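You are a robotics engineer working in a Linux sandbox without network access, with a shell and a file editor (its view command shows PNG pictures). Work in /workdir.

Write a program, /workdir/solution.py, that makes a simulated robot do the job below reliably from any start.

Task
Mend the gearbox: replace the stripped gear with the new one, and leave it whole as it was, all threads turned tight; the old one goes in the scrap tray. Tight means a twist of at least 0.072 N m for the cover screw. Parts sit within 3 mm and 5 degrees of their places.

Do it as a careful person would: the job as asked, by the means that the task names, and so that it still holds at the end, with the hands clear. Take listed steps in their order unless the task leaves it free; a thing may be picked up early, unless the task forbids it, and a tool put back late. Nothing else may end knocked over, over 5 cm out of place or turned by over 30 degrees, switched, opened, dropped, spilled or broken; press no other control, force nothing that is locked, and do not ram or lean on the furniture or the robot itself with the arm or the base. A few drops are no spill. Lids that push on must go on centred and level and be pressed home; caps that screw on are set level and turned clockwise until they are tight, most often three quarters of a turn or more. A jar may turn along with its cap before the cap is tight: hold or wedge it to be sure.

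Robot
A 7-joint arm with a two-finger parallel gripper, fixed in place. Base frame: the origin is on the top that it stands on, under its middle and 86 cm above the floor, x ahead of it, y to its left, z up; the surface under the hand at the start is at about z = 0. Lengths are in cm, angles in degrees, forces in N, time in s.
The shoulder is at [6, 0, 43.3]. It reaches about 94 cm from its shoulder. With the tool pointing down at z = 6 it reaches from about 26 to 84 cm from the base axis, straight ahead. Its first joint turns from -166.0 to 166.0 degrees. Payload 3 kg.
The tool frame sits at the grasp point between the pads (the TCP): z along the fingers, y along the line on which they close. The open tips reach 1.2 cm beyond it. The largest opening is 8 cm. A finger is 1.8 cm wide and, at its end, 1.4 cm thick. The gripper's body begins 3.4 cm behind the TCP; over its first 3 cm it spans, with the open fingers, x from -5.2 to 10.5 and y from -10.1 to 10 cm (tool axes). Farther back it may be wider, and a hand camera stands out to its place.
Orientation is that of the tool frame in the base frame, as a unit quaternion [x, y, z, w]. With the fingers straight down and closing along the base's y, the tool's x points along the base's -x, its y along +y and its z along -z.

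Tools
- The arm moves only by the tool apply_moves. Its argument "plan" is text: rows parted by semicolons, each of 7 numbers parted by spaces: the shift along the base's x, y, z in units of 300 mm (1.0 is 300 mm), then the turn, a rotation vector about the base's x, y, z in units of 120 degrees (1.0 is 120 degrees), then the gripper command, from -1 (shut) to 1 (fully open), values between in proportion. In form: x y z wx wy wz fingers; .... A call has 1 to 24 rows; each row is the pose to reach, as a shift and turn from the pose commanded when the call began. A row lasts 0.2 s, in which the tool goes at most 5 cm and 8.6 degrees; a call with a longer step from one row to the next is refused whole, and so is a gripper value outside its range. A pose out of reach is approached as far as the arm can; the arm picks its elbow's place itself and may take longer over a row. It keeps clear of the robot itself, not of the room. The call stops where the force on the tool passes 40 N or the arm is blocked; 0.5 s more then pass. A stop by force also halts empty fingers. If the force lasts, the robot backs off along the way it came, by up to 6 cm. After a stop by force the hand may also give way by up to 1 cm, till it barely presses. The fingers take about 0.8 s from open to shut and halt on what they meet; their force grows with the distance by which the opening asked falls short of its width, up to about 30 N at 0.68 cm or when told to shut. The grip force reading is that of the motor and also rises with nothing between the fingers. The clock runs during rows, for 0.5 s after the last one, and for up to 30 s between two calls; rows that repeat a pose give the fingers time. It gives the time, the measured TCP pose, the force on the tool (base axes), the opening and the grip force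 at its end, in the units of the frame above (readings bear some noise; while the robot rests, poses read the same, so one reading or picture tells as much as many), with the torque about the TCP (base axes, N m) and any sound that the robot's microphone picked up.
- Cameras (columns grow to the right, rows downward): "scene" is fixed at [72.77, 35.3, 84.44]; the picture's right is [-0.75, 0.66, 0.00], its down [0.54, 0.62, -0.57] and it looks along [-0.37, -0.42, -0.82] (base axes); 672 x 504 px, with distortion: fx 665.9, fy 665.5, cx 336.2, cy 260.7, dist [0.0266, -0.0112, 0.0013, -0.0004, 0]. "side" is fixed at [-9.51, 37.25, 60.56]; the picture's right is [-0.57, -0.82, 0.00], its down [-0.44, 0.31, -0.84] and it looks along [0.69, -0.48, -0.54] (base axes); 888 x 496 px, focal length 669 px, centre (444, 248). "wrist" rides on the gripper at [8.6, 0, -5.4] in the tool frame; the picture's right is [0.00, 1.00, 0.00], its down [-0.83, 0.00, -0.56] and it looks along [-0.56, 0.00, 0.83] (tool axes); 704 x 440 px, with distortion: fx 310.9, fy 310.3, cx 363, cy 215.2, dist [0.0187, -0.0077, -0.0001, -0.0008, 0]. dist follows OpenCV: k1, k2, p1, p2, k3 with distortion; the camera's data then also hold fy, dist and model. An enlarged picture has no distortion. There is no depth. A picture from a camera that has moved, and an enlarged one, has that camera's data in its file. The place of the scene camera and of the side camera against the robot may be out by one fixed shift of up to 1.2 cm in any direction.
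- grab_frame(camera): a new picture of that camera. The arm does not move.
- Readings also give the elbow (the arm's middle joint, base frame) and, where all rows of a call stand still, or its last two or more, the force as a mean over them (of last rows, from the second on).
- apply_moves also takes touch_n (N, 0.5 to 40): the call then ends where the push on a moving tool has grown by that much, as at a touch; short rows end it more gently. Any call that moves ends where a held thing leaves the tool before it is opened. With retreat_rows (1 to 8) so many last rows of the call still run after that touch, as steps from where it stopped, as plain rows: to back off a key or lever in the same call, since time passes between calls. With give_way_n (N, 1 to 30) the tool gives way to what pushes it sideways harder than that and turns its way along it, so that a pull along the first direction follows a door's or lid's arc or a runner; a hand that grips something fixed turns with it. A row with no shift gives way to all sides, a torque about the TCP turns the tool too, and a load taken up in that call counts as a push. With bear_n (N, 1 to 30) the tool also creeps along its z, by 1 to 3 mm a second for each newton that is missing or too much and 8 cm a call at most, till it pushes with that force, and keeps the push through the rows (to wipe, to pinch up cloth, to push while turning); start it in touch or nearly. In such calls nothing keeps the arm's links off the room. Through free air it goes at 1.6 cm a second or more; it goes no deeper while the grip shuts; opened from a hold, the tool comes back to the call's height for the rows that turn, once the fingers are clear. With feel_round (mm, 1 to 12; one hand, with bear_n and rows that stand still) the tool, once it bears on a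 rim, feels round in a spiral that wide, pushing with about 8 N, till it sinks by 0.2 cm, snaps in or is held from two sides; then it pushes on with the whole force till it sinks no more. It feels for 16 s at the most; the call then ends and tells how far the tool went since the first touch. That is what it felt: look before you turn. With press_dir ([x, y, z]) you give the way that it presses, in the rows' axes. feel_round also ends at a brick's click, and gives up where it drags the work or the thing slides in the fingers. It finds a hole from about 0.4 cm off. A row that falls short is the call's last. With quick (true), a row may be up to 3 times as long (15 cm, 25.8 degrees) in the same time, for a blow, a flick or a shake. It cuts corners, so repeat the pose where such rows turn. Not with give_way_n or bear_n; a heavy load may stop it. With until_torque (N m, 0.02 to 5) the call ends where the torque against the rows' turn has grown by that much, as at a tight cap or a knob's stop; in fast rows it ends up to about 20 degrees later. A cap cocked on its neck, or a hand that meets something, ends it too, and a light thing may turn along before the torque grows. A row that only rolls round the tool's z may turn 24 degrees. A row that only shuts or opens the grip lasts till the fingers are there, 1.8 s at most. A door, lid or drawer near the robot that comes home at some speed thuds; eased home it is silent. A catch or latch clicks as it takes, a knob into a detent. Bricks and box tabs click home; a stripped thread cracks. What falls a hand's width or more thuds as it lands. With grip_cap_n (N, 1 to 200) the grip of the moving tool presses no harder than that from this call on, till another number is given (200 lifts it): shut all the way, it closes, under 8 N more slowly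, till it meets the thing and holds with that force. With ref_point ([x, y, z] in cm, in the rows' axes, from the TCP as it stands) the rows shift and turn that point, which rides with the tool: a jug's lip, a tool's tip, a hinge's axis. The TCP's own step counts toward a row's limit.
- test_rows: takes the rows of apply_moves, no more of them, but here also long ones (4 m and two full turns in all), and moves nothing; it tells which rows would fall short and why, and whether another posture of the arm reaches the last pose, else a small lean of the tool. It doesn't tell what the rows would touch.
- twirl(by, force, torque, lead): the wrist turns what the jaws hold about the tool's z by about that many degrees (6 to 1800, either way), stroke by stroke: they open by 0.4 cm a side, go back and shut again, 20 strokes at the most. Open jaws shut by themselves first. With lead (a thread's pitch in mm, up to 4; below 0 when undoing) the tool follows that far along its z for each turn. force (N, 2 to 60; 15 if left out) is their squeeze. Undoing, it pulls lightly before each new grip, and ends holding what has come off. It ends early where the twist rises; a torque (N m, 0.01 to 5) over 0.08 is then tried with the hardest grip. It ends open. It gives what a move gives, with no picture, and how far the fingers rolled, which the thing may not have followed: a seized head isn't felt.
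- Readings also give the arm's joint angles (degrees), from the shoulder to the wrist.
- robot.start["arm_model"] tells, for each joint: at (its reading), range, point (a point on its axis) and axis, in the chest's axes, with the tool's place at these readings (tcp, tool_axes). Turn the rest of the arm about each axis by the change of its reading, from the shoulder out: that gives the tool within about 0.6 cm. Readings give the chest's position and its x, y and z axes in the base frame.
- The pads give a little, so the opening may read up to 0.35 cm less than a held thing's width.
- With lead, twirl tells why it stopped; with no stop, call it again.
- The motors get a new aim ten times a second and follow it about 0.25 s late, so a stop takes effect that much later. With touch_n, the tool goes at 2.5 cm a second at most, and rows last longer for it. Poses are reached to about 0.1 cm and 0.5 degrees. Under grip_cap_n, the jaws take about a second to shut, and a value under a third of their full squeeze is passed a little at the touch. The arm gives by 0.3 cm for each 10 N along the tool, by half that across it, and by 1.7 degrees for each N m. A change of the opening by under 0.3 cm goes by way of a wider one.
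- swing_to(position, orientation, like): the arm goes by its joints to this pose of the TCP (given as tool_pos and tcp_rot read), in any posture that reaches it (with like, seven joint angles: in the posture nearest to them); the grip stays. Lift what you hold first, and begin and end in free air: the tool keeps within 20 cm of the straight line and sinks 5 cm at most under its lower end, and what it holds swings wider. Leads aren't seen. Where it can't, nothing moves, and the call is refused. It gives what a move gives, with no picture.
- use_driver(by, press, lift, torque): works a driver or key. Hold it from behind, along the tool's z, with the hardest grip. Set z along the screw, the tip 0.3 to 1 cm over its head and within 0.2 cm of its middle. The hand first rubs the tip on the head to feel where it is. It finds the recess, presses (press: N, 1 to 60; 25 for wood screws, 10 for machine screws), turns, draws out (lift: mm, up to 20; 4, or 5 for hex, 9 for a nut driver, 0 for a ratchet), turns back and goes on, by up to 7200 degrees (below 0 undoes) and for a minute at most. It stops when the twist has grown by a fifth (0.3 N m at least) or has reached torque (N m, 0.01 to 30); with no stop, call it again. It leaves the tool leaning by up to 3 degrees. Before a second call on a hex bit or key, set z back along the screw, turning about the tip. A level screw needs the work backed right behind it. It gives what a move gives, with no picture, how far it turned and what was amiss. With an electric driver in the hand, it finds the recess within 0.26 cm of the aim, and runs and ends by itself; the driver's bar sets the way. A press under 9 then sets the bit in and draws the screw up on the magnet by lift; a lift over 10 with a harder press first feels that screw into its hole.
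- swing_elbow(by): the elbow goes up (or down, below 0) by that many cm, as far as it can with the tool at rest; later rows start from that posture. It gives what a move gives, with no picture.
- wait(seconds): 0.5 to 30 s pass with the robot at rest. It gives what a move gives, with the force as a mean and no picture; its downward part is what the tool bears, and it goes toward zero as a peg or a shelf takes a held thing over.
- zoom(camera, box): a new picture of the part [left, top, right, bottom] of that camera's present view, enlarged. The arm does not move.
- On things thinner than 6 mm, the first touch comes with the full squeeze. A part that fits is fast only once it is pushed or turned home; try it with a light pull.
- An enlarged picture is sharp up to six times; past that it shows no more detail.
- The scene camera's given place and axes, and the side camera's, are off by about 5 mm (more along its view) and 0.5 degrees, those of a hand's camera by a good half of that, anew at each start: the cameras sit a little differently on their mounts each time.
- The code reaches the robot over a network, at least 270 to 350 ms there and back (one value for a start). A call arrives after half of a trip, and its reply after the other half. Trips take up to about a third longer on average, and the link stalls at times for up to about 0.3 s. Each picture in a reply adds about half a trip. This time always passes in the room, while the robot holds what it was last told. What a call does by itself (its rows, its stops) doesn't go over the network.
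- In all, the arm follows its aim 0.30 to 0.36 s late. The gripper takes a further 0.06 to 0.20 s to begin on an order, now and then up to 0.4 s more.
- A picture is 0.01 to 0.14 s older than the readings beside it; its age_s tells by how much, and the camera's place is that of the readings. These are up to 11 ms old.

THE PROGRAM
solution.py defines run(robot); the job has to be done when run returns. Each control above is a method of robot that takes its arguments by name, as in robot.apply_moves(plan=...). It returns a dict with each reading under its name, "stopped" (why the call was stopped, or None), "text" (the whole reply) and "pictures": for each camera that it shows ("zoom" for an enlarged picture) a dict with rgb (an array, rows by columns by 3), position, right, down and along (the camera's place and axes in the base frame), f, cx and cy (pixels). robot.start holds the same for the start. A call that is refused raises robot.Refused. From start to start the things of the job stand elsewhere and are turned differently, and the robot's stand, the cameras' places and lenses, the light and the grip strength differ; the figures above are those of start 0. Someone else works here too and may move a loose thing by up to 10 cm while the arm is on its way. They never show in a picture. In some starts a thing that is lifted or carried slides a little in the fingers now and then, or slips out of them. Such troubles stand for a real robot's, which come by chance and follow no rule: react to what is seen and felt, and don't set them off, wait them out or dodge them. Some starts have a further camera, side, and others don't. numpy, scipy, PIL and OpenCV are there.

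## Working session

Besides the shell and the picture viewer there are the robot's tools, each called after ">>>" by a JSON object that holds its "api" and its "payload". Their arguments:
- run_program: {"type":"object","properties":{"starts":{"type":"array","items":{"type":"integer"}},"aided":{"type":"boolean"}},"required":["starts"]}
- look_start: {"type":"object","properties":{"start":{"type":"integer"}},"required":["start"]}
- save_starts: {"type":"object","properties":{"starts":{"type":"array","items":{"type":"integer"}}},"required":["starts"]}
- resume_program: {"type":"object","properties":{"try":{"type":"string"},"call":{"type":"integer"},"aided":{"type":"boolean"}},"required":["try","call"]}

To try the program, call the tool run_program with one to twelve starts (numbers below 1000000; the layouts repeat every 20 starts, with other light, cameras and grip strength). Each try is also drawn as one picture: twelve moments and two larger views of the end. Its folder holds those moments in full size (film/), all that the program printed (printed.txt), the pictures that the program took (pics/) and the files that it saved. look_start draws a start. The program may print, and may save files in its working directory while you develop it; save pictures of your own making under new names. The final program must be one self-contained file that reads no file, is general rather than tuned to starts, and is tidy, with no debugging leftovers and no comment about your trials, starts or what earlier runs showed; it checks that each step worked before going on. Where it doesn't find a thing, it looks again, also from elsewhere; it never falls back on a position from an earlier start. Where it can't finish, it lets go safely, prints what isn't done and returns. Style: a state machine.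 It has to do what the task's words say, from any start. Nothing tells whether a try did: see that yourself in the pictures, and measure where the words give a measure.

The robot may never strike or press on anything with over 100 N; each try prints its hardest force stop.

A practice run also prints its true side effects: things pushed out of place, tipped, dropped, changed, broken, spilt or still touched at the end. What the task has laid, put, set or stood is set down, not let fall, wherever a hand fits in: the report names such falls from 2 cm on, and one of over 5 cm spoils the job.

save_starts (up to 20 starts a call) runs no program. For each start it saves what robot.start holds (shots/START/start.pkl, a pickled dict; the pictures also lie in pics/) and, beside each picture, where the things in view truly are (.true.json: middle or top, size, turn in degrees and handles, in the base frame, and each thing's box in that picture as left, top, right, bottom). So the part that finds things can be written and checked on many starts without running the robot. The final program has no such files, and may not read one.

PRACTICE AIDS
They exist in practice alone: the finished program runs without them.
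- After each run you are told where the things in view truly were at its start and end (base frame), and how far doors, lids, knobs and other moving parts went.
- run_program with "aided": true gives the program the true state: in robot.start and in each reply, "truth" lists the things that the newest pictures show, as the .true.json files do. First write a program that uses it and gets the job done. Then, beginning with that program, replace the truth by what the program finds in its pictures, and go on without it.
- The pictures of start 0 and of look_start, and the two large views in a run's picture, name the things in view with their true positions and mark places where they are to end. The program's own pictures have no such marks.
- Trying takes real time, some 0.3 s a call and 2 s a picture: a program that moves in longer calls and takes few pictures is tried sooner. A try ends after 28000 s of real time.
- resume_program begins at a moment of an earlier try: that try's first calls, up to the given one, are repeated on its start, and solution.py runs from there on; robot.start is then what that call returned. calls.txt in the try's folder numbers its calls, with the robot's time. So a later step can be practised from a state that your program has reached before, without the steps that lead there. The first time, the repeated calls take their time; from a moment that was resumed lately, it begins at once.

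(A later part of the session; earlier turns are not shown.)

```bash
cd /workdir && cat src/b_vision.py
```

```text
def edge_field(image, blur):
    """The edges as complex numbers: the size, up to 1, is their strength, the angle twice that of their normal."""
    image = cv2.GaussianBlur(image, (0, 0), blur)
    slope = cv2.Sobel(image, cv2.CV_32F, 1, 0) + 1j * cv2.Sobel(image, cv2.CV_32F, 0, 1)
    return (slope ** 2).sum(-1) / (np.linalg.norm(slope, axis=-1) + 0.25 / blur) ** 2


class View:
    """A picture with its camera; error is the camera's shift and turn on its mount."""

    def __init__(self, picture, error=np.zeros(6)):
        self.picture = picture
        self.colour = np.log(picture["rgb"].astype(np.float32) + 12)
        self.correct(error)

    def correct(self, error):
        axes = np.array([self.picture[name] for name in ("right", "down", "along")]).T
        self.position = self.picture["position"] + axes @ error[:3]
        self.axes = axes @ Rotation.from_rotvec(error[3:], degrees=True).as_matrix()

    def project(self, points):
        seen = (points - self.position) @ self.axes
        middle = [self.picture["cx"], self.picture["cy"]]
        return middle + self.picture["f"] * seen[..., :2] / np.maximum(seen[..., 2:], 0.01)

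    def shows(self, point):
        pixel = self.project(point)
        return np.all((pixel > 10) & (pixel < np.array(self.colour.shape[1::-1]) - 10))

    def from_above(self, centre, pixels, step):
        """The level plane through centre in log colour, x along the rows, and which of it is in view."""
        line = np.arange(-pixels, pixels + 1) * step
        points = centre + np.stack(np.broadcast_arrays(line[None], line[:, None], 0.0), -1)
        where = np.clip(self.project(points), -9, 9999).astype(np.float32)
        inside = np.all((where >= 0) & (where <= np.array(self.colour.shape[1::-1]) - 1), -1)
        return cv2.remap(self.colour, where, None, cv2.INTER_CUBIC, borderMode=cv2.BORDER_REPLICATE), inside

    def tint(self, image, weights):
        """A mix of the log colours, counted from the picture's usual one."""
        return image @ weights - np.median(self.colour @ weights)

    def ring_map(self, centre, radius, pixels, step):
        """How well a level circle fits the picture's edges at each place round centre, from 0 to 1."""
        half = int(radius / step) + 5
        blur = max(1.2, 0.045 * radius / step)
        image, inside = self.from_above(centre, pixels + half, step)
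        edges = inside * edge_field(image, blur)
        line = np.arange(-half, half + 1)
        offset = line[None] + 1j * line[:, None]
        weight = np.exp(-0.5 * ((abs(offset) - radius / step) / 1.2) ** 2)
        ring = weight / weight.sum() * np.exp(2j * np.angle(offset))
        return sum(cv2.matchTemplate(part(edges).astype("f"), part(ring).astype("f"), cv2.TM_CCORR)
                   for part in (np.real, np.imag))

    def ring(self, centre, radius, reach):
        """The middle of the best circle near centre, and its fit."""
        step = max(0.015, radius / 60)
        pixels = int(reach / step) + 2
        fit = self.ring_map(centre, radius, pixels, step)
        row, column = np.add(np.unravel_index(fit[1:-1, 1:-1].argmax(), np.subtract(fit.shape, 2)), 1)
        shift = [np.clip((a - c) / min(2 * (a - 2 * b + c), -1e-9), -1, 1)
                 for a, b, c in (fit[row, column - 1:column + 2], fit[row - 1:row + 2, column])]
        return centre + step * np.array([column + shift[0] - pixels, row + shift[1] - pixels, 0]), fit[row, column]

    def match(self, marks, guess, reach, spin=0.0):
        """The frame near guess in which the marks (u, v, z, radius) fit best, and their mean fit."""
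        step = 0.03 if reach < 3 else 0.05
        pixels = int(reach / step)
        arm = max(np.hypot(u, v) for u, v, _, _ in marks)
        margin = int(arm * min(2, np.radians(spin)) / step) + 1
        maps = [self.ring_map(guess(*mark[:3]), mark[3], pixels + margin, step) for mark in marks]
        best = guess, -1.0
        for angle in steps(spin, np.degrees(1.5 * step / arm)):
            frame, total = Frame(guess.origin, guess.yaw + angle), 0
            for mark, fit in zip(marks, maps):
                column, row, _ = np.rint((frame(*mark[:3]) - guess(*mark[:3])) / step).astype(int) + margin
                total = total + fit[row:row + 2 * pixels + 1, column:column + 2 * pixels + 1] / len(marks)
            if total.max() > best[1]:
                best = Frame(peak(total, guess.origin, step), frame.yaw), total.max()
        return best

    def edges(self, blur, point):
        """The picture's edge field, smoothed over this many cm at the point's distance."""
        blur *= self.picture["f"] / max(5.0, (point - self.position) @ self.axes[:, 2])
        field = edge_field(self.colour, blur)
        return cv2.GaussianBlur(np.dstack([field.real, field.imag]).astype("f"), (0, 0), 0.6 * blur)

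    def line_fit(self, edges, line, origins):
        """How well the line runs along the edges, from each of the origins."""
        pixels = self.project(origins[:, None] + line) @ [1, 1j]
        along = np.diff(pixels)
        middles = pixels[:, 1:] - along / 2
        seen = cv2.remap(edges, np.dstack([middles.real, middles.imag]).astype("f"), None, cv2.INTER_LINEAR) @ [1, 1j]
        return -(seen * along.conj() ** 2 / (abs(along) ** 2 + 1e-6)).real.mean(1)


def locate(views, outline, guess, reach, spin=0.0, allowed=None):
    """The frame within reach (x, y, z) and spin of guess in which the outline fits the views best, and the fit."""
    arm = np.linalg.norm((np.vstack(outline) @ guess.axes.T)[:, :2], axis=1).max()
    for step, blur in ((0.2, 0.15), (0.08, 0.1), (0.02, 0.08)):
        fields = [(view, view.edges(blur, guess.origin)) for view in views]
        origins = guess.origin + grid(reach, step)
        origins = origins[allowed(origins)] if allowed else origins
        if not len(origins):
            return guess, 0.0
        best, swing = (guess, -1.0), np.degrees(2 * step / arm)
        for angle in steps(spin, swing):
            lines = [line @ (turn(angle) @ guess.axes).T for line in outline]
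            fits = np.mean([view.line_fit(edges, line, origins) for view, edges in fields for line in lines], 0)
            if fits.max() > best[1]:
                best = Frame(origins[fits.argmax()], guess.yaw + angle, guess.lean), fits.max()
        guess, reach, spin, allowed = best[0], np.minimum(reach, step), min(spin, swing), None
    return best


def peak(scores, centre, step):
    row, column = np.subtract(np.unravel_index(scores.argmax(), scores.shape), len(scores) // 2)
    return centre + step * np.array([column, row, 0])


def match_patches(patches, centre, step, yaws):
    """The frame in which all rectangles (shade map, u, v, half length, half width) fit best, and the fit."""
    half = int(max(np.hypot(abs(u) + length, abs(v) + width) + 4 for _, u, v, length, width in patches) / step)
    line = np.arange(-half, half + 1) * step
    best = None, -1.0
    for yaw in yaws:
        local = (line[None] + 1j * line[:, None]) * np.exp(-1j * np.radians(yaw))
        total = 1
        for shade, u, v, length, width in patches:
            outside = np.maximum(abs(local.real - u) - length, abs(local.imag - v) - width)
            body, band = outside <= 0, (outside > 0) & (outside < 2.5)
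            shape = (body / body.sum() - band / band.sum()).astype("f")
            fit = cv2.filter2D(shade.astype("f"), -1, shape, borderType=cv2.BORDER_CONSTANT)
            total = total * np.maximum(fit, 0) ** (1 / len(patches))
        if total.max() > best[1]:
            best = Frame(peak(total, at_height(centre, 0), step), float(yaw)), total.max()
    return best


def spot_bench(views):
    """The bench frame, roughly, from the dark mat, the blue base, the white and the brass gear; and the fit."""
    step, pixels, shades, count = 0.7, 130, 0, 1
    for view in views:
        (low, inside), (middle, _), (high, _) = (view.from_above(z * UP, pixels, step) for z in (0.4, 1.8, 8.0))
        dark = cv2.morphologyEx(low.mean(-1), cv2.MORPH_BLACKHAT, np.ones((31, 31), np.uint8)) / 0.5
        blue = (view.tint(low, BLUE) - 0.15) / 0.2
        white = cv2.morphologyEx(middle.mean(-1), cv2.MORPH_TOPHAT, np.ones((9, 9), np.uint8)) / 0.7
        gold = (view.tint(high, GOLD) - 0.15) / 0.3
        shades = shades + inside * np.clip([dark, blue, white, gold], 0, 1)
        count = count + inside
    boxes = (MAT_U, 0, *MAT_HALF), (0, 0, 9.9, 4.3), (*GEAR_PEG[:2], 1.8, 1.8), (BUSH_U, 0, 2, 2)
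    patches = [(shade / count, *box) for shade, box in zip(shades, boxes)]
    return match_patches(patches, np.zeros(3), step, range(-180, 180, 3))


def spot_tray(view, centre, reach):
    """The red tray's frame and the fit."""
    step = 0.25
    image, inside = view.from_above(at_height(centre, 1.4), int(reach / step), step)
    red = inside * np.clip((view.tint(image, RED) - 0.15) / 0.15, 0, 1)
    return match_patches([(red, 0, 0, 6.3, 4.8)], centre, step, range(-90, 90, 3))


def spot_brass(views, centre, reach):
    """The brass gear's frame, whichever way it lies, and how well its shape covers the golden parts of the views."""
    shades = [np.clip((view.tint(view.colour, GOLD)[::2, ::2] - 0.2) / 0.15, 0, 1).astype("f") for view in views]

    def pose(numbers):
        """From the middle of the disc, the yaw and the lean."""
        return Frame(Frame(numbers[:3], *numbers[3:])(0, 0, -1.85), *numbers[3:])

    def misfit(numbers):
        frame, fits = pose(numbers), []
        solids = [(frame.origin + corners @ frame.axes.T, golden) for corners, golden in BRASS_SOLIDS]
        for view, shade in zip(views, shades):
            shape = np.zeros(shade.shape, np.uint8)
            for corners, golden in solids[::1 if frame.local(view.position)[2] > 1.85 else -1]:
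                cv2.fillConvexPoly(shape, cv2.convexHull(np.rint(view.project(corners) / 2).astype(np.int32)), golden)
            band = cv2.dilate(shape, np.ones((11, 11))) - shape
            fits.append(cv2.mean(shade, shape)[0] - cv2.mean(shade, band)[0])
        sunk = -min(corners[:, 2].min() for corners, _ in solids)
        return max(0, 0.2 * sunk) - np.mean(fits)

    points = at_height(centre, 5) + grid((reach, reach, 4), 0.4)
    votes = sum(map_coordinates(cv2.blur(shade, (21, 21)), view.project(points).T[::-1] / 2, order=0)
                for view, shade in zip(views, shades))
    likely, found = points[np.argsort(-votes)[:800:16]], []
    for leans in ((0, 45), (45, 90), (90, 130)):
        bounds = [*zip(points.min(0), points.max(0)), (-270, 270), leans]
        seeds = np.c_[likely, np.random.default_rng(0).uniform(*np.transpose(bounds[3:]), (len(likely), 2))]
        best = differential_evolution(misfit, bounds, maxiter=60, init=seeds, seed=0, polish=False)
        found.append((pose(best.x), -best.fun))
    return max(found, key=lambda pair: pair[1])


def calibrate(views, bench):
    """The bench frame and the hand camera's error, from the bench's marks in several views."""
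    unknown = np.r_[bench.origin[:2], bench.yaw, np.zeros(6)]
    spread = np.array([0.5, 0.5, 0.5, 0.3, 0.3, 0.3])

    def apply(unknown):
        for view in views:
            view.correct(unknown[3:])
        return Frame(at_height(unknown, 0), unknown[2])

    def misfit(unknown):
        frame = apply(unknown)
        return np.concatenate([view.project(frame(*mark[:3])) - pixel for view, mark, pixel in sightings]
                              + [0.5 * unknown[3:] / spread])

    for reach, spin, scale in ((2.5, 6.0, 3.0), (0.3, 0.5, 1.0), (0.1, 0.0, 0.7)):
        bench, sightings = apply(unknown), []
        for view in views:
            marks = [mark for mark in BENCH_MARKS if view.shows(bench(*mark[:3]))]
            if len(marks) < 2:
                continue
            frame, _ = view.match(marks, bench, reach, spin)
            for mark in marks:
                middle, fit = view.ring(frame(*mark[:3]), mark[3], min(0.5, 0.1 + 0.3 * reach))
                if fit > 0.2:
                    sightings.append((view, mark, view.project(middle)))
        require(len(sightings) >= 8, "too few of the bench's marks were seen")
        solution = least_squares(misfit, unknown, loss="cauchy", f_scale=scale)
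        unknown = solution.x
    agreed = np.linalg.norm(solution.fun[:-6].reshape(-1, 2), axis=1) < 2.0
    require(agreed.sum() >= 8, "the views of the bench disagree")
    return apply(unknown), unknown[3:]
```

```bash
cd /workdir && cat src/c_arm.py
```

```text
class Arm:
    """Moves of the tool, given as absolute positions and yaws; it is upright unless it is told to lean."""

    def __init__(self, robot):
        self.robot = robot
        self.model = robot.start["arm_model"]
        self.reading = robot.start
        self.opening = self.width
        self.yaw = self.lean = 0.0
        self.take_measured_aim()

    @property
    def position(self):
        return np.array(self.reading["tool_pos"], float)

    @property
    def height(self):
        return self.reading["tool_pos"][2]

    @property
    def axes(self):
        return Rotation.from_quat(self.reading["tcp_rot"]).as_matrix()

    @property
    def width(self):
        return self.reading["gripper_width"]

    def take_measured_aim(self):
        self.aim, self.aim_axes = self.position, self.axes
        self.yaw += wrap(heading(-self.axes[:, 0]) - self.yaw)

    def axes_at(self, yaw):
        return Frame(self.aim, yaw, self.lean).axes @ FINGERS_DOWN

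    def plan(self, rows):
        """Rows of (position, yaw, opening) as the robot takes them."""
        lines = []
        for position, yaw, opening in rows:
            spin = Rotation.from_matrix(self.axes_at(yaw) @ self.aim_axes.T).as_rotvec(degrees=True)
            if abs(spin[2] - (yaw - self.yaw)) > 180:
                spin *= 1 - 360 / np.linalg.norm(spin)
            numbers = [*(position - self.aim) / 30, *spin / 120, np.clip(opening / 4 - 1, -1, 1)]
            lines.append(" ".join(f"{number:.5f}" for number in numbers))
        return ";".join(lines)

    def follow(self, rows, **options):
        """Runs the rows; gives why they stopped, or an empty text."""
        self.reading = self.robot.apply_moves(plan=self.plan(rows), **options)
        short = any(key.startswith("out of reach") for key in self.reading)
        stopped = self.reading["stopped"] or ("out of reach" if short else "")
        goal, yaw, self.opening = rows[-1]
        if "as was asked" in stopped:
            way = (goal - self.aim) / np.linalg.norm(goal - self.aim)
            self.aim = self.aim + way * (way @ (self.position - self.aim))
        elif stopped or "bear_n" in options:
            self.yaw = (self.yaw + yaw) / 2
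            self.take_measured_aim()
        else:
            self.aim, self.yaw, self.aim_axes = np.array(goal, float), yaw, self.axes_at(yaw)
        return stopped

    def reaches(self, *poses):
        """Whether the tool can go through these poses (position, yaw)."""
        reply = self.robot.test_rows(plan=self.plan([(*pose, self.opening) for pose in poses]))
        return "would fall short" not in reply

    def line(self, goal, yaw, step):
        count = int(max(1, np.ceil(np.linalg.norm(goal - self.aim) / step), np.ceil(abs(yaw - self.yaw) / 7.5)))
        return [(self.aim + (goal - self.aim) * part, self.yaw + (yaw - self.yaw) * part, self.opening)
                for part in np.arange(1, count + 1) / count]

    def move(self, goal, yaw=None, step=3.0):
        """Goes straight through free air."""
        rows = self.line(goal, self.yaw if yaw is None else yaw, step)
        rows.append(rows[-1])
        for first in range(0, len(rows), 24):
            stopped = self.follow(rows[first:first + 24])
            require(not stopped, f"a move was stopped ({stopped})")
        if np.linalg.norm(self.reading["force"]) < 2.0:
            self.aim += 0.3 * (self.position - self.aim)

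    def move_to_height(self, z):
        self.move(at_height(self.aim, z), step=2.0)

    def settle(self, goal, across=0.05, upright=1.0):
        """Goes to the goal and corrects till the measured position is this close to it."""
        error = np.zeros(3)
        for _ in range(4):
            self.move(goal + 0.4 * error)
            error = goal - self.position
            if gap(goal, self.position) <= across and abs(error[2]) <= upright:
                return

    def press_to(self, z, force, step=0.15):
        """Goes straight up or down to z; gives whether it met something before."""
        rows = self.line(at_height(self.aim, z), self.yaw, max(step, abs(z - self.aim[2]) / 23))
        stopped = self.follow(rows, touch_n=force)
        require(not stopped or "force on the tool" in stopped, f"a careful move was stopped ({stopped})")
        return bool(stopped)

    def feel_in(self):
        """Bears lightly on what is below and feels round for the way in; gives whether it found that."""
        return "it sank" in self.follow([(self.aim, self.yaw, self.opening)] * 3, bear_n=4, feel_round=3)

    def roll(self, by, climb=0.0, **options):
        """Turns about the tool's own axis; gives why it stopped, or an empty text."""
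        count = int(max(1, np.ceil(abs(by) / 22)))
        return self.follow([(self.aim + UP * climb * part, self.yaw + by * part, self.opening)
                            for part in np.arange(1, count + 1) / count], **options)

    def turn_to(self, yaw):
        while abs(yaw - self.yaw) > 1:
            stopped = self.roll(np.clip(yaw - self.yaw, -260, 260))
            require(not stopped, f"a turn of the hand was stopped ({stopped})")

    def lean_to(self, lean):
        """Leans the tool about the line on which the fingers close."""
        while abs(lean - self.lean) > 0.01:
            self.lean += np.clip(lean - self.lean, -6, 6)
            stopped = self.follow([(self.aim, self.yaw, self.opening)])
            require(not stopped, f"a lean of the hand was stopped ({stopped})")

    def yaw_for_wrist(self, angle):
        """The yaw at which joint 7 has about this angle."""
        return self.yaw + (self.reading["joint angles"][6] - angle) / WRIST_SHARE

    def easy_yaw(self, yaw, period=360.0):
        """The same direction, by the turn that keeps joint 7 nearest to its middle."""
        middle = self.yaw_for_wrist(WRIST_MIDDLE)
        return middle + wrap(yaw - middle, period)

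    def both_ways(self, yaw):
        """The two yaws that close the fingers along the same line as this one, the easier first."""
        return np.add(self.easy_yaw(yaw, 180), (0, 180))

    def jaws(self, opening):
        self.follow([(self.aim, self.yaw, opening)] * 2)

    def chain(self, angles):
        """The tool's position and axes and the joints' places at these joint angles."""
        axes, origin, joints = np.eye(3), np.array(self.reading["chest position"], float), []
        for angle, at, point, axis in zip(angles, self.model["at"], self.model["point"], self.model["axis"]):
            joints.append(origin + axes @ point)
            step = Rotation.from_rotvec((angle - at) * np.array(axis), degrees=True).as_matrix()
            origin = origin + axes @ (point - step @ point)
            axes = axes @ step
        return origin + axes @ self.model["tcp"], axes @ np.array(self.model["tool_axes"]).T, joints

    def elbow_lean(self, angles):
        joints = self.chain(angles)[2]
        reach, elbow = joints[5] - joints[0], joints[3] - joints[0]
        left = np.cross(UP, reach)
        over = np.cross(reach, left)
        return np.degrees(np.arctan2(elbow @ left / np.linalg.norm(left), elbow @ over / np.linalg.norm(over)))

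    def take_posture(self, position, yaw):
        """Swings to a pose with the elbow leaning to the left, clear of the singular postures."""
        axes = self.axes_at(yaw)

        def misfit(angles):
            at, at_axes, _ = self.chain(angles)
            return np.r_[at - position, 30 * Rotation.from_matrix(at_axes @ axes.T).as_rotvec(),
                         0.1 * (self.elbow_lean(angles) - ELBOW_LEAN)]

        guess = [heading(position - self.reading["chest position"]) + 50, 30, -40, 130, 50, 30, WRIST_MIDDLE]
        angles = least_squares(misfit, guess, bounds=np.array(self.model["range"]).T).x
        self.reading = self.robot.swing_to(position=position.tolist(), like=angles.tolist(),
                                           orientation=Rotation.from_matrix(axes).as_quat().tolist())
        self.take_measured_aim()


class HandCamera:
    """Enlarged pictures from the camera on the hand."""

    def __init__(self, robot, arm):
        self.robot, self.arm = robot, arm
        self.view = View(robot.start["pictures"]["wrist"])
        self.mount = (self.view.position - arm.position) @ arm.axes, arm.axes.T @ self.view.axes
        self.error = np.zeros(6)

    def look(self, point, span):
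        """A view of about this width round the point."""
        view, arm = self.view, self.arm
        view.position, view.axes = arm.position + arm.axes @ self.mount[0], arm.axes @ self.mount[1]
        size = np.array(view.colour.shape[1::-1])
        depth = max(1.0, (point - view.position) @ view.axes[:, 2])
        half = size / 2 * np.clip(view.picture["f"] * span / depth / size[0], 1 / 6, 1)
        middle = np.clip(view.project(point), half, size - half)
        box = [int(edge) for edge in (*(middle - half), *(middle + half))]
        return View(self.robot.zoom(camera="wrist", box=box)["pictures"]["zoom"], self.error)
```

```bash
cd /workdir && cat src/d_job.py
```

```text
@dataclass(eq=False)
class Part:
    """A thing that is carried by its upright stem; heights count from its foot."""
    name: str
    outline: tuple
    shoulder: float         # the face on which the finger tips come to rest
    top: float              # the end of the stem
    stem: float             # its width
    seat: tuple             # the part's place in the gearbox
    entry: float            # how far above its seat it meets its pin
    spin: float = 0.0       # the turn to allow for; a gear's doesn't show
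    hand_turn: float = 0.0  # the hand's yaw against the part's
    place: Frame = None     # where it was last known to be
    loose: bool = False     # whether it may have left that place

    @property
    def grip_height(self):
        return self.shoulder + TIPS + 0.1

    @property
    def touch_height(self):
        return self.place.origin[2] + self.shoulder + TIPS


GEAR_OUTLINE = circle(2.2, 1.39), circle(0.2, 2.22)
BRASS_OUTLINE = circle(2.5, 2.1), circle(0.5, 5.6)
COVER_OUTLINE = (circle(1.13, 1.8), circle(0.55, 1.8),
                 *(np.linspace((-4.7, v, z), (10.9, v, z), 16) for v in (-2.3, 2.3) for z in (0, 0.6)))


class Job:
    """The steps of the repair. Each raises Trouble unless it has worked."""

    def __init__(self, robot):
        self.robot = robot
        self.arm = Arm(robot)
        self.camera = HandCamera(robot, self.arm)
        self.views = {name: View(picture) for name, picture in robot.start["pictures"].items()}
        self.cover = Part("cover", COVER_OUTLINE, 0.6, 1.8, 2.15, (BUSH_U, 0, 8.0), 3.2, spin=25, hand_turn=-90)
        self.brass = Part("brass gear", BRASS_OUTLINE, 2.1, 5.6, 0.97, (BUSH_U, 0, 5.6), 1.8)
        self.old = Part("stripped gear", GEAR_OUTLINE, 1.39, 2.22, 0.92, (0, 0, 5.6), 2.8)
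        self.new = Part("new gear", GEAR_OUTLINE, 1.39, 2.22, 0.92, (0, 0, 5.6), 2.8)
        self.bench = self.tray = self.held = None
        self.undone = {FAR_SCREW_U: 0, NEAR_SCREW_U: 0}
        self.vantages = cycle(((0, 0, 0), (-12, 15, 60), (-12, -15, -60), (12, 0, 0)))

    # Finding things

    def survey(self):
        arm = self.arm
        rough, fit = spot_bench(self.views.values())
        require(fit > 0.12, "the gearbox was not seen")
        arm.move_to_height(max(arm.height, 34))
        arm.move(rough(10, 0, 32), arm.easy_yaw(rough.yaw))
        arm.take_posture(rough(10, 0, 24), rough.yaw)
        views = []
        for hand, hand_turn, target in (((0, 0, 17), -80, (0, 0, 5)), ((0, 0, 17), 80, (0, 0, 5)),
                                        ((19, 0, 13), 0, (22, 0, 1))):
            self.hover(rough(*hand), rough.yaw + hand_turn, hand[2])
            views.append(self.camera.look(rough(*target), 28))
        self.bench, self.camera.error = calibrate(views, rough)
        for part in (self.cover, self.brass, self.old):
            part.place = self.bench.shifted(*part.seat)
        self.new.place, self.new.loose = self.bench.shifted(*GEAR_PEG), True

    def look_around(self):
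        """Takes new pictures with the hand at another place over the middle of the scene camera's view."""
        arm, scene = self.arm, self.views["scene"]
        middle = scene.position - scene.axes[:, 2] * scene.position[2] / scene.axes[2, 2]
        outward = Frame(middle * 45 / np.linalg.norm(middle), heading(middle))
        u, v, hand_turn = next(self.vantages)
        arm.move_to_height(max(arm.height, 34))
        arm.move(outward(u, v, 36), arm.easy_yaw(outward.yaw + hand_turn))
        self.take_views()

    def take_views(self):
        self.views = {name: View(self.robot.grab_frame(camera=name)["pictures"][name]) for name in self.views}

    def look_at(self, point, yaw, span):
        """A view of the point from above it, or from as near to that as the arm is at ease."""
        shoulder = np.array(self.arm.model["point"][1]) + self.arm.reading["chest position"]
        outward = Frame(at_height(shoulder, 0), heading(point - shoulder))
        self.hover(outward(np.clip(gap(point, shoulder), 26, 75), 0), yaw)
        return self.camera.look(point, span)

    def ground(self, point):
        """The frame on the mat or on the table under the point."""
        u, v, _ = self.bench.local(point)
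        return self.bench.shifted(u, v, MAT_TOP if np.all(np.abs([u - MAT_U, v]) < MAT_HALF) else 0)

    def find_tray(self):
        for attempt in range(4):
            if self.tray is None:
                if attempt:
                    self.take_views()
                found = [spot_tray(view, self.bench.origin, 42) for view in self.views.values()]
                self.tray = max(found, key=lambda pair: pair[1])[0]
            seen, fit = spot_tray(self.look_at(self.tray.origin, self.bench.yaw - 90, 99), self.tray.origin, 22)
            log('tray', seen, fit)
            near = gap(seen.origin, self.tray.origin) < 4
            self.tray = seen if fit > 0.45 else None
            if self.tray and near:
                return
        raise Trouble("the scrap tray was not found")

    def find(self, part, yaw):
        """Checks from two sides that the part stands where it was left, and else searches for it."""
        for side in () if part.place.lean else (0, -60):
            view = self.look_at(part.place(0, 0, part.shoulder), yaw + side, 26 if part is self.cover else 10)
            seen, fit = locate([view], part.outline, part.place, (1, 1, 0), part.spin)
            log('find', part.name, fit, part.place.local(seen.origin), seen.yaw - part.place.yaw)
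            if fit > 0.45:
                if part is self.cover or gap(seen.origin, part.place.origin) > 0.15:
                    part.place = seen
                return
        self.search(part)

    def look_round(self, point, span):
        return [self.look_at(point, self.bench.yaw + side, span) for side in (-100, 0, 100)]

    def search(self, part):
        """Looks for a part that has fallen or been moved: round the hand, its last place and the gearbox."""
        def not_another_gear(origins):
            others = [gear for gear in (self.old, self.new) if gear is not part]
            return np.all([gap(origins.T, gear.place.origin) > 3 for gear in others], 0)

        for point in (self.arm.aim, part.place.origin, self.bench(12, 6), self.bench(20, 0), self.bench(-4, 0)):
            guess = Frame(at_height(point, 1), self.bench.yaw)
            views = self.look_round(guess.origin, 99)
            if part is self.brass:
                seen, _ = spot_brass(views, point, 18)
            else:
                seen, _ = locate(views, part.outline[:2], guess, (16, 16, 1), 0, not_another_gear)
            log('wide', self.bench.local(seen.origin), seen.lean, _)
            views = self.look_round(seen(0, 0, part.shoulder), 26 if part is self.cover else 14)
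            if part is self.brass:
                seen, fit = spot_brass(views, seen.origin, 3)
                log('close', self.bench.local(seen(0, 0, 2.8)), seen.lean, wrap(seen.yaw - self.bench.yaw), fit)
            if seen.lean < 12:
                guess = Frame(seen.origin, self.bench.yaw)
                seen, fit = locate(views, part.outline, guess, (1.2, 1.2, 0.8), 180 if part.spin else 0)
                log('upright', self.bench.local(seen.origin), fit)
            if fit > 0.43:
                part.place = seen
                return
        raise Trouble(f"the {part.name} was not found")

    # Carrying parts

    def hover(self, point, yaw, z=TRAVEL):
        arm = self.arm
        if arm.aim[2] < z - 0.3:
            arm.move_to_height(z)
        arm.move(at_height(point, z), arm.easy_yaw(yaw))

    def room(self, part, point, yaw, z):
        """The hand's distance from the gearbox and the brass gear, and from the leaflet and the robot's stand."""
        hand = point + HAND @ (turn(yaw) @ FINGERS_DOWN).T
        u, v, _ = self.bench.local(hand).T
        work = np.hypot(np.maximum(abs(u) - FAR_SCREW_U, 0), v).min() - 1.0
        if part is not self.brass:
            work = min(work, gap(hand.T, self.brass.place.origin).min() - 1.0)
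        return work, min(v.min() + 13 + 0.7 * z, gap(hand.T, (0, 0)).min() - 17)

    def free_pose(self, part, points, yaws, z, enough=0.9):
        """The first point and yaw at which the hand can come down to z with enough room, else with the most."""
        def merit(pose):
            work, others = self.room(part, *pose, z)
            return work > 0.7, min(work, others, enough)

        arm = self.arm
        for point, yaw in sorted(product(points, map(arm.easy_yaw, yaws)), key=merit, reverse=True):
            if arm.reaches((arm.aim, yaw), (at_height(point, 11), yaw), (at_height(point, z), yaw)):
                log('pose', self.bench.local(point), wrap(yaw - self.bench.yaw), np.array(self.room(part, point, yaw, z)))
                return point, yaw
        raise Trouble("the hand has no room to come down")

    def come_down(self, point, z):
        """Lowers the hand to this height over the point, stopping at anything that is in the way."""
        require(not self.arm.press_to(z, 5, 0.5), "something is in the way")
        self.arm.settle(at_height(point, z), 0.12)

    def touch_shoulder(self, part, tolerance):
        """Rests the open finger tips on the part; checks that it stands at its height."""
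        touched = self.arm.press_to(part.touch_height - tolerance - 0.4, 3)
        require(touched and abs(self.arm.height - part.touch_height) < tolerance,
                f"the {part.name} is not at its height")

    def set_upright(self, part):
        """Takes a toppled gear by its stem to open table and sets it down with the hand leaning, to right it."""
        arm, place, spot = self.arm, part.place, self.bench.shifted(*FREE_SPOT)
        end = place(0, 0, part.top - 0.7)
        z = max(end[2] - 0.6, self.ground(end).origin[2] + 0.2) + TIPS
        self.hover(end, place.yaw + 180)
        arm.jaws(part.stem + 1.3)
        self.come_down(end, z + 1.0)
        arm.press_to(z, 4)
        arm.jaws(0)
        require(self.holds(part), f"the fingers missed the {part.name}")
        self.held = part
        self.hover(spot.origin, spot.yaw + 90)
        arm.move_to_height(9)
        arm.lean_to(min(place.lean, 55))
        require(arm.press_to(2, 3, 0.2), f"nothing bears the {part.name}")
        self.release(spot)
        arm.move_to_height(TRAVEL)
        arm.lean_to(0)

    def holds(self, part):
        return abs(self.arm.width - part.stem) < 0.3

    def take_hold(self, part):
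        arm = self.arm
        self.hover(part.place.origin, part.place.yaw + part.hand_turn)
        arm.jaws(part.stem + 1.3)
        self.come_down(part.place.origin, part.touch_height + 1.5)
        self.touch_shoulder(part, 0.5)
        arm.move_to_height(arm.aim[2] + 0.1)
        arm.jaws(0)
        require(self.holds(part), f"the fingers missed the {part.name}")

    def pick(self, part):
        """Finds the part, sets it upright if need be, and lifts it off its pin."""
        if self.held is part:
            return
        arm = self.arm
        if part.loose:
            self.find(part, part.place.yaw + part.hand_turn)
        for _ in range(4):
            if part.place.lean:
                self.set_upright(part)
                self.find(part, arm.yaw)
        require(not part.place.lean, f"the {part.name} does not stand up")
        if part.touch_height < COVER_TOP - 1:
            turns = (-90, 90) if part is self.cover else sorted(range(-180, 180, 5), key=abs)
            _, yaw = self.free_pose(part, [part.place.origin], np.add(part.place.yaw, turns), part.touch_height)
            part.hand_turn = wrap(yaw - part.place.yaw)
        part.loose = True
        self.take_hold(part)
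        gripped_at = arm.aim[2]
        if all(arm.press_to(gripped_at + part.entry + 0.5, 15, 0.25) for _ in range(3)):
            arm.press_to(gripped_at, 5)
            raise Stuck(f"the {part.name} is stuck")
        self.held = part
        require(self.holds(part), f"the {part.name} slipped from the fingers")

    def lift_cover(self):
        """Picks the cover up; if it is still held down, the screws are turned further out."""
        try:
            self.pick(self.cover)
        except Stuck:
            self.recover()
            for u in (FAR_SCREW_U, NEAR_SCREW_U):
                self.undo_screw(u)
            raise

    def check_grip(self):
        """Checks that the part is still held and, where it matters, looks how far it has turned in the fingers."""
        arm, part = self.arm, self.held
        require(self.holds(part), f"the {part.name} slipped from the fingers")
        if part.spin:
            slack = (part.top - part.shoulder) / 2
            guess = Frame(arm.position - UP * (part.grip_height + slack - 0.1), arm.yaw - part.hand_turn)
            view = self.camera.look(guess(0, 0, part.shoulder), 26)
            seen, fit = locate([view], part.outline, guess, (0, 0, slack), part.spin)
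            part.hand_turn = arm.yaw - seen.yaw
            log('GRIP', part.name, 'slide', arm.height - seen.origin[2] - part.grip_height, 'turn', seen.yaw - guess.yaw, 'fit', fit)

    def bring_over(self, place):
        """Holds the part over the place, turned as it should stand there."""
        self.hover(place.origin, place.yaw + self.held.hand_turn)
        self.check_grip()
        if self.held.spin:
            self.hover(place.origin, place.yaw + self.held.hand_turn)

    def lower(self, place, height):
        """Lowers the held part till its foot is this high above the place, or till it meets something."""
        z = place.origin[2] + self.held.grip_height + height
        if not self.arm.press_to(z, 4, 0.5):
            self.arm.settle(at_height(place.origin, z), 0.07)

    def regrip(self, z):
        """Slides the barely open fingers down the stem of a part that stands, in case it has slid in them."""
        arm = self.arm
        arm.jaws(self.held.stem + 0.2)
        arm.press_to(z - 0.5, 3)
        arm.move_to_height(arm.aim[2] + 0.1)
        arm.jaws(0)

    def release(self, place):
        part, self.held = self.held, None
        part.place = place
        self.arm.jaws(part.stem + 1.3)

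    def set_down(self, place):
        """Lowers the held part till it stands at the place below, and lets go."""
        arm, part = self.arm, self.held
        self.lower(place, 1.2)
        require(arm.press_to(place.origin[2] + part.grip_height - 0.8, 4), f"nothing bears the {part.name}")
        require(self.holds(part), f"the {part.name} slipped from the fingers")
        require(arm.height < place.origin[2] + part.top + TIPS + 0.1, f"something is in the way of the {part.name}")
        self.release(place)

    def slide_on(self, place):
        """Slides the held part home on its pin, lets go and feels that it is down."""
        arm, part = self.arm, self.held
        home = place.origin[2] + part.grip_height
        self.bring_over(place)
        self.lower(place, part.entry + 0.7)
        for wiggle in (1, -1, 2.5, -2.5, 0):
            arm.press_to(home - 0.4, 3, 0.1)
            if arm.height > home + 0.06:
                arm.feel_in()
            if arm.height > home + 0.2:
                self.regrip(home)
            require(self.holds(part), f"the {part.name} slipped from the fingers")
            if arm.height < home + 0.2:
                break
            self.check_grip()
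            arm.move(at_height(place.origin, arm.height + 0.3), arm.easy_yaw(place.yaw + part.hand_turn + wiggle))
        else:
            raise Trouble(f"the {part.name} does not go onto its pin")
        self.release(place)
        arm.move_to_height(home + 0.4)
        self.touch_shoulder(part, 0.16)
        arm.move_to_height(TRAVEL)

    def lay_aside(self, spot):
        place = self.bench.shifted(*spot)
        self.bring_over(place)
        self.set_down(place)

    def park_brass(self):
        """Stands the brass gear with its hub in the bush of the cover."""
        self.slide_on(self.cover.place.shifted(0, 0, 0.2))

    def scrap(self):
        arm, part = self.arm, self.old
        self.find_tray()
        spots = [self.tray(u, v, TRAY_FLOOR) for u in (0, -2.2, 2.2) for v in (0, -0.7, 0.7)]
        yaws = [arm.yaw_for_wrist(angle) for angle in range(-180, 91, 10)]
        spot, yaw = self.free_pose(part, spots, yaws, TRAY_FLOOR + part.grip_height - 0.8, enough=10)
        above = arm.aim
        arm.turn_to(yaw)
        arm.move(at_height(spot, 11))
        self.set_down(Frame(spot, yaw))
        arm.move_to_height(11)
        arm.move(above)
        self.find_tray()
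        self.find(part, arm.yaw)
        u, v, _ = self.tray.local(part.place.origin)
        require(abs(u) < TRAY_ROOM[0] and abs(v) < TRAY_ROOM[1], "the stripped gear is not in the tray")

    def fit_cover(self):
        self.slide_on(self.bench.shifted(*self.cover.seat))

    def fit_gear(self):
        """Slides the held gear onto its pin, with the fingers across the row of gears."""
        part = self.held
        part.hand_turn = np.clip(wrap(part.hand_turn, 180), -45, 45)
        self.slide_on(self.bench.shifted(*part.seat))

    # Screws

    def go_to_screw(self, u):
        arm = self.arm
        if arm.elbow_lean(arm.reading["joint angles"]) > ELBOW_LEAN + 20:
            self.hover(self.bench(10, 0), self.bench.yaw)
            arm.move_to_height(24)
            arm.take_posture(arm.aim, self.bench.yaw)
            arm.move_to_height(TRAVEL)
        self.hover(self.bench(u, 0), self.bench.yaw, TRAVEL - 1)
        arm.jaws(1.7)
        self.come_down(self.bench(u, 0), COVER_TOP + TIPS + 0.6)

    def grip_screw(self, u, wrist_angle, tips_over_cover):
        """Winds the open hand back over the screw and takes its head."""
        arm, low = self.arm, self.bench(u, 0, COVER_TOP + TIPS)
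        arm.jaws(1.7)
        arm.move(low + 0.6 * UP)
        arm.turn_to(arm.yaw_for_wrist(wrist_angle))
        arm.settle(low + 0.4 * UP, 0.1)
        arm.settle(low + tips_over_cover * UP, 0.2, 0.07)
        arm.jaws(0)
        require(0.6 < arm.width < 1.0, "the fingers missed the screw's head")

    def undo_screw(self, u):
        """Turns the screw out of its thread and leaves it standing in the cover."""
        arm = self.arm
        self.go_to_screw(u)
        for _ in range(16):
            self.grip_screw(u, 50, 0.1 if self.undone[u] < 600 else 0.2)
            before = arm.yaw
            arm.roll(220, climb=0.05)
            self.undone[u] += arm.yaw - before
            gripped_at = arm.aim[2]
            if self.undone[u] > 1900 and not arm.press_to(gripped_at + 0.45, 5, 0.1) and arm.width > 0.6:
                arm.press_to(gripped_at - 0.2, 3, 0.1)
                arm.jaws(1.7)
                arm.move_to_height(TRAVEL - 1)
                return
        raise Trouble("a screw does not come out")

    def touch_head(self, u):
        """Rests the shut finger tips on the screw's head; gives how far it stands proud."""
        arm, top = self.arm, self.bench(u, 0, HEAD_TOP + TIPS)
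        arm.jaws(1.7)
        arm.move(top + UP)
        arm.turn_to(arm.yaw_for_wrist(-120))
        arm.jaws(0)
        arm.settle(top + 0.8 * UP)
        require(arm.press_to(top[2] - 0.3, 3, 0.1), "the screw's head was not felt")
        return arm.height - top[2]

    def tighten_screw(self, u):
        """Runs the screw home between the fingers, then turns it with the tips pressed on its head."""
        arm = self.arm
        self.go_to_screw(u)
        for stroke in range(16):
            self.grip_screw(u, -140, 0.2)
            resists = arm.roll(-220, climb=-0.06, until_torque=0.06)
            if (resists or stroke > 10) and self.touch_head(u) < 0.07:
                break
        else:
            raise Trouble("a screw does not go home")
        probe(self, u, 'seated')
        self.grip_screw(u, -140, 0.12)
        arm.roll(-66)
        probe(self, u, 'plain')
        self.touch_head(u)
        arm.follow([(arm.aim, arm.yaw, 0)] * 8, bear_n=30)
        stopped = arm.roll(-66, bear_n=30, until_torque=TIGHT)
        probe(self, u, 'topcheck')
        arm.roll(-66, bear_n=30)
        arm.move_to_height(TRAVEL - 1)
        probe(self, u, 'top')
        require("torque" in stopped, "a screw does not get tight")

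    # Getting clear

    def recover(self):
        """Lets go of all but a part that is still carried, and rises."""
        arm = self.arm
        if self.held and not self.holds(self.held):
            self.held = None
        if not self.held:
            arm.jaws(max(arm.opening, arm.width + 1.0))
        if arm.height < TRAVEL - 1.5:
            arm.move_to_height(TRAVEL - 1)
        arm.lean_to(0)

    def withdraw(self):
        if self.held:
            self.lay_aside(FREE_SPOT)
        if self.bench:
            self.hover(self.bench(10, 0), self.bench.yaw)
            self.arm.move_to_height(28)
        self.arm.jaws(8)
```

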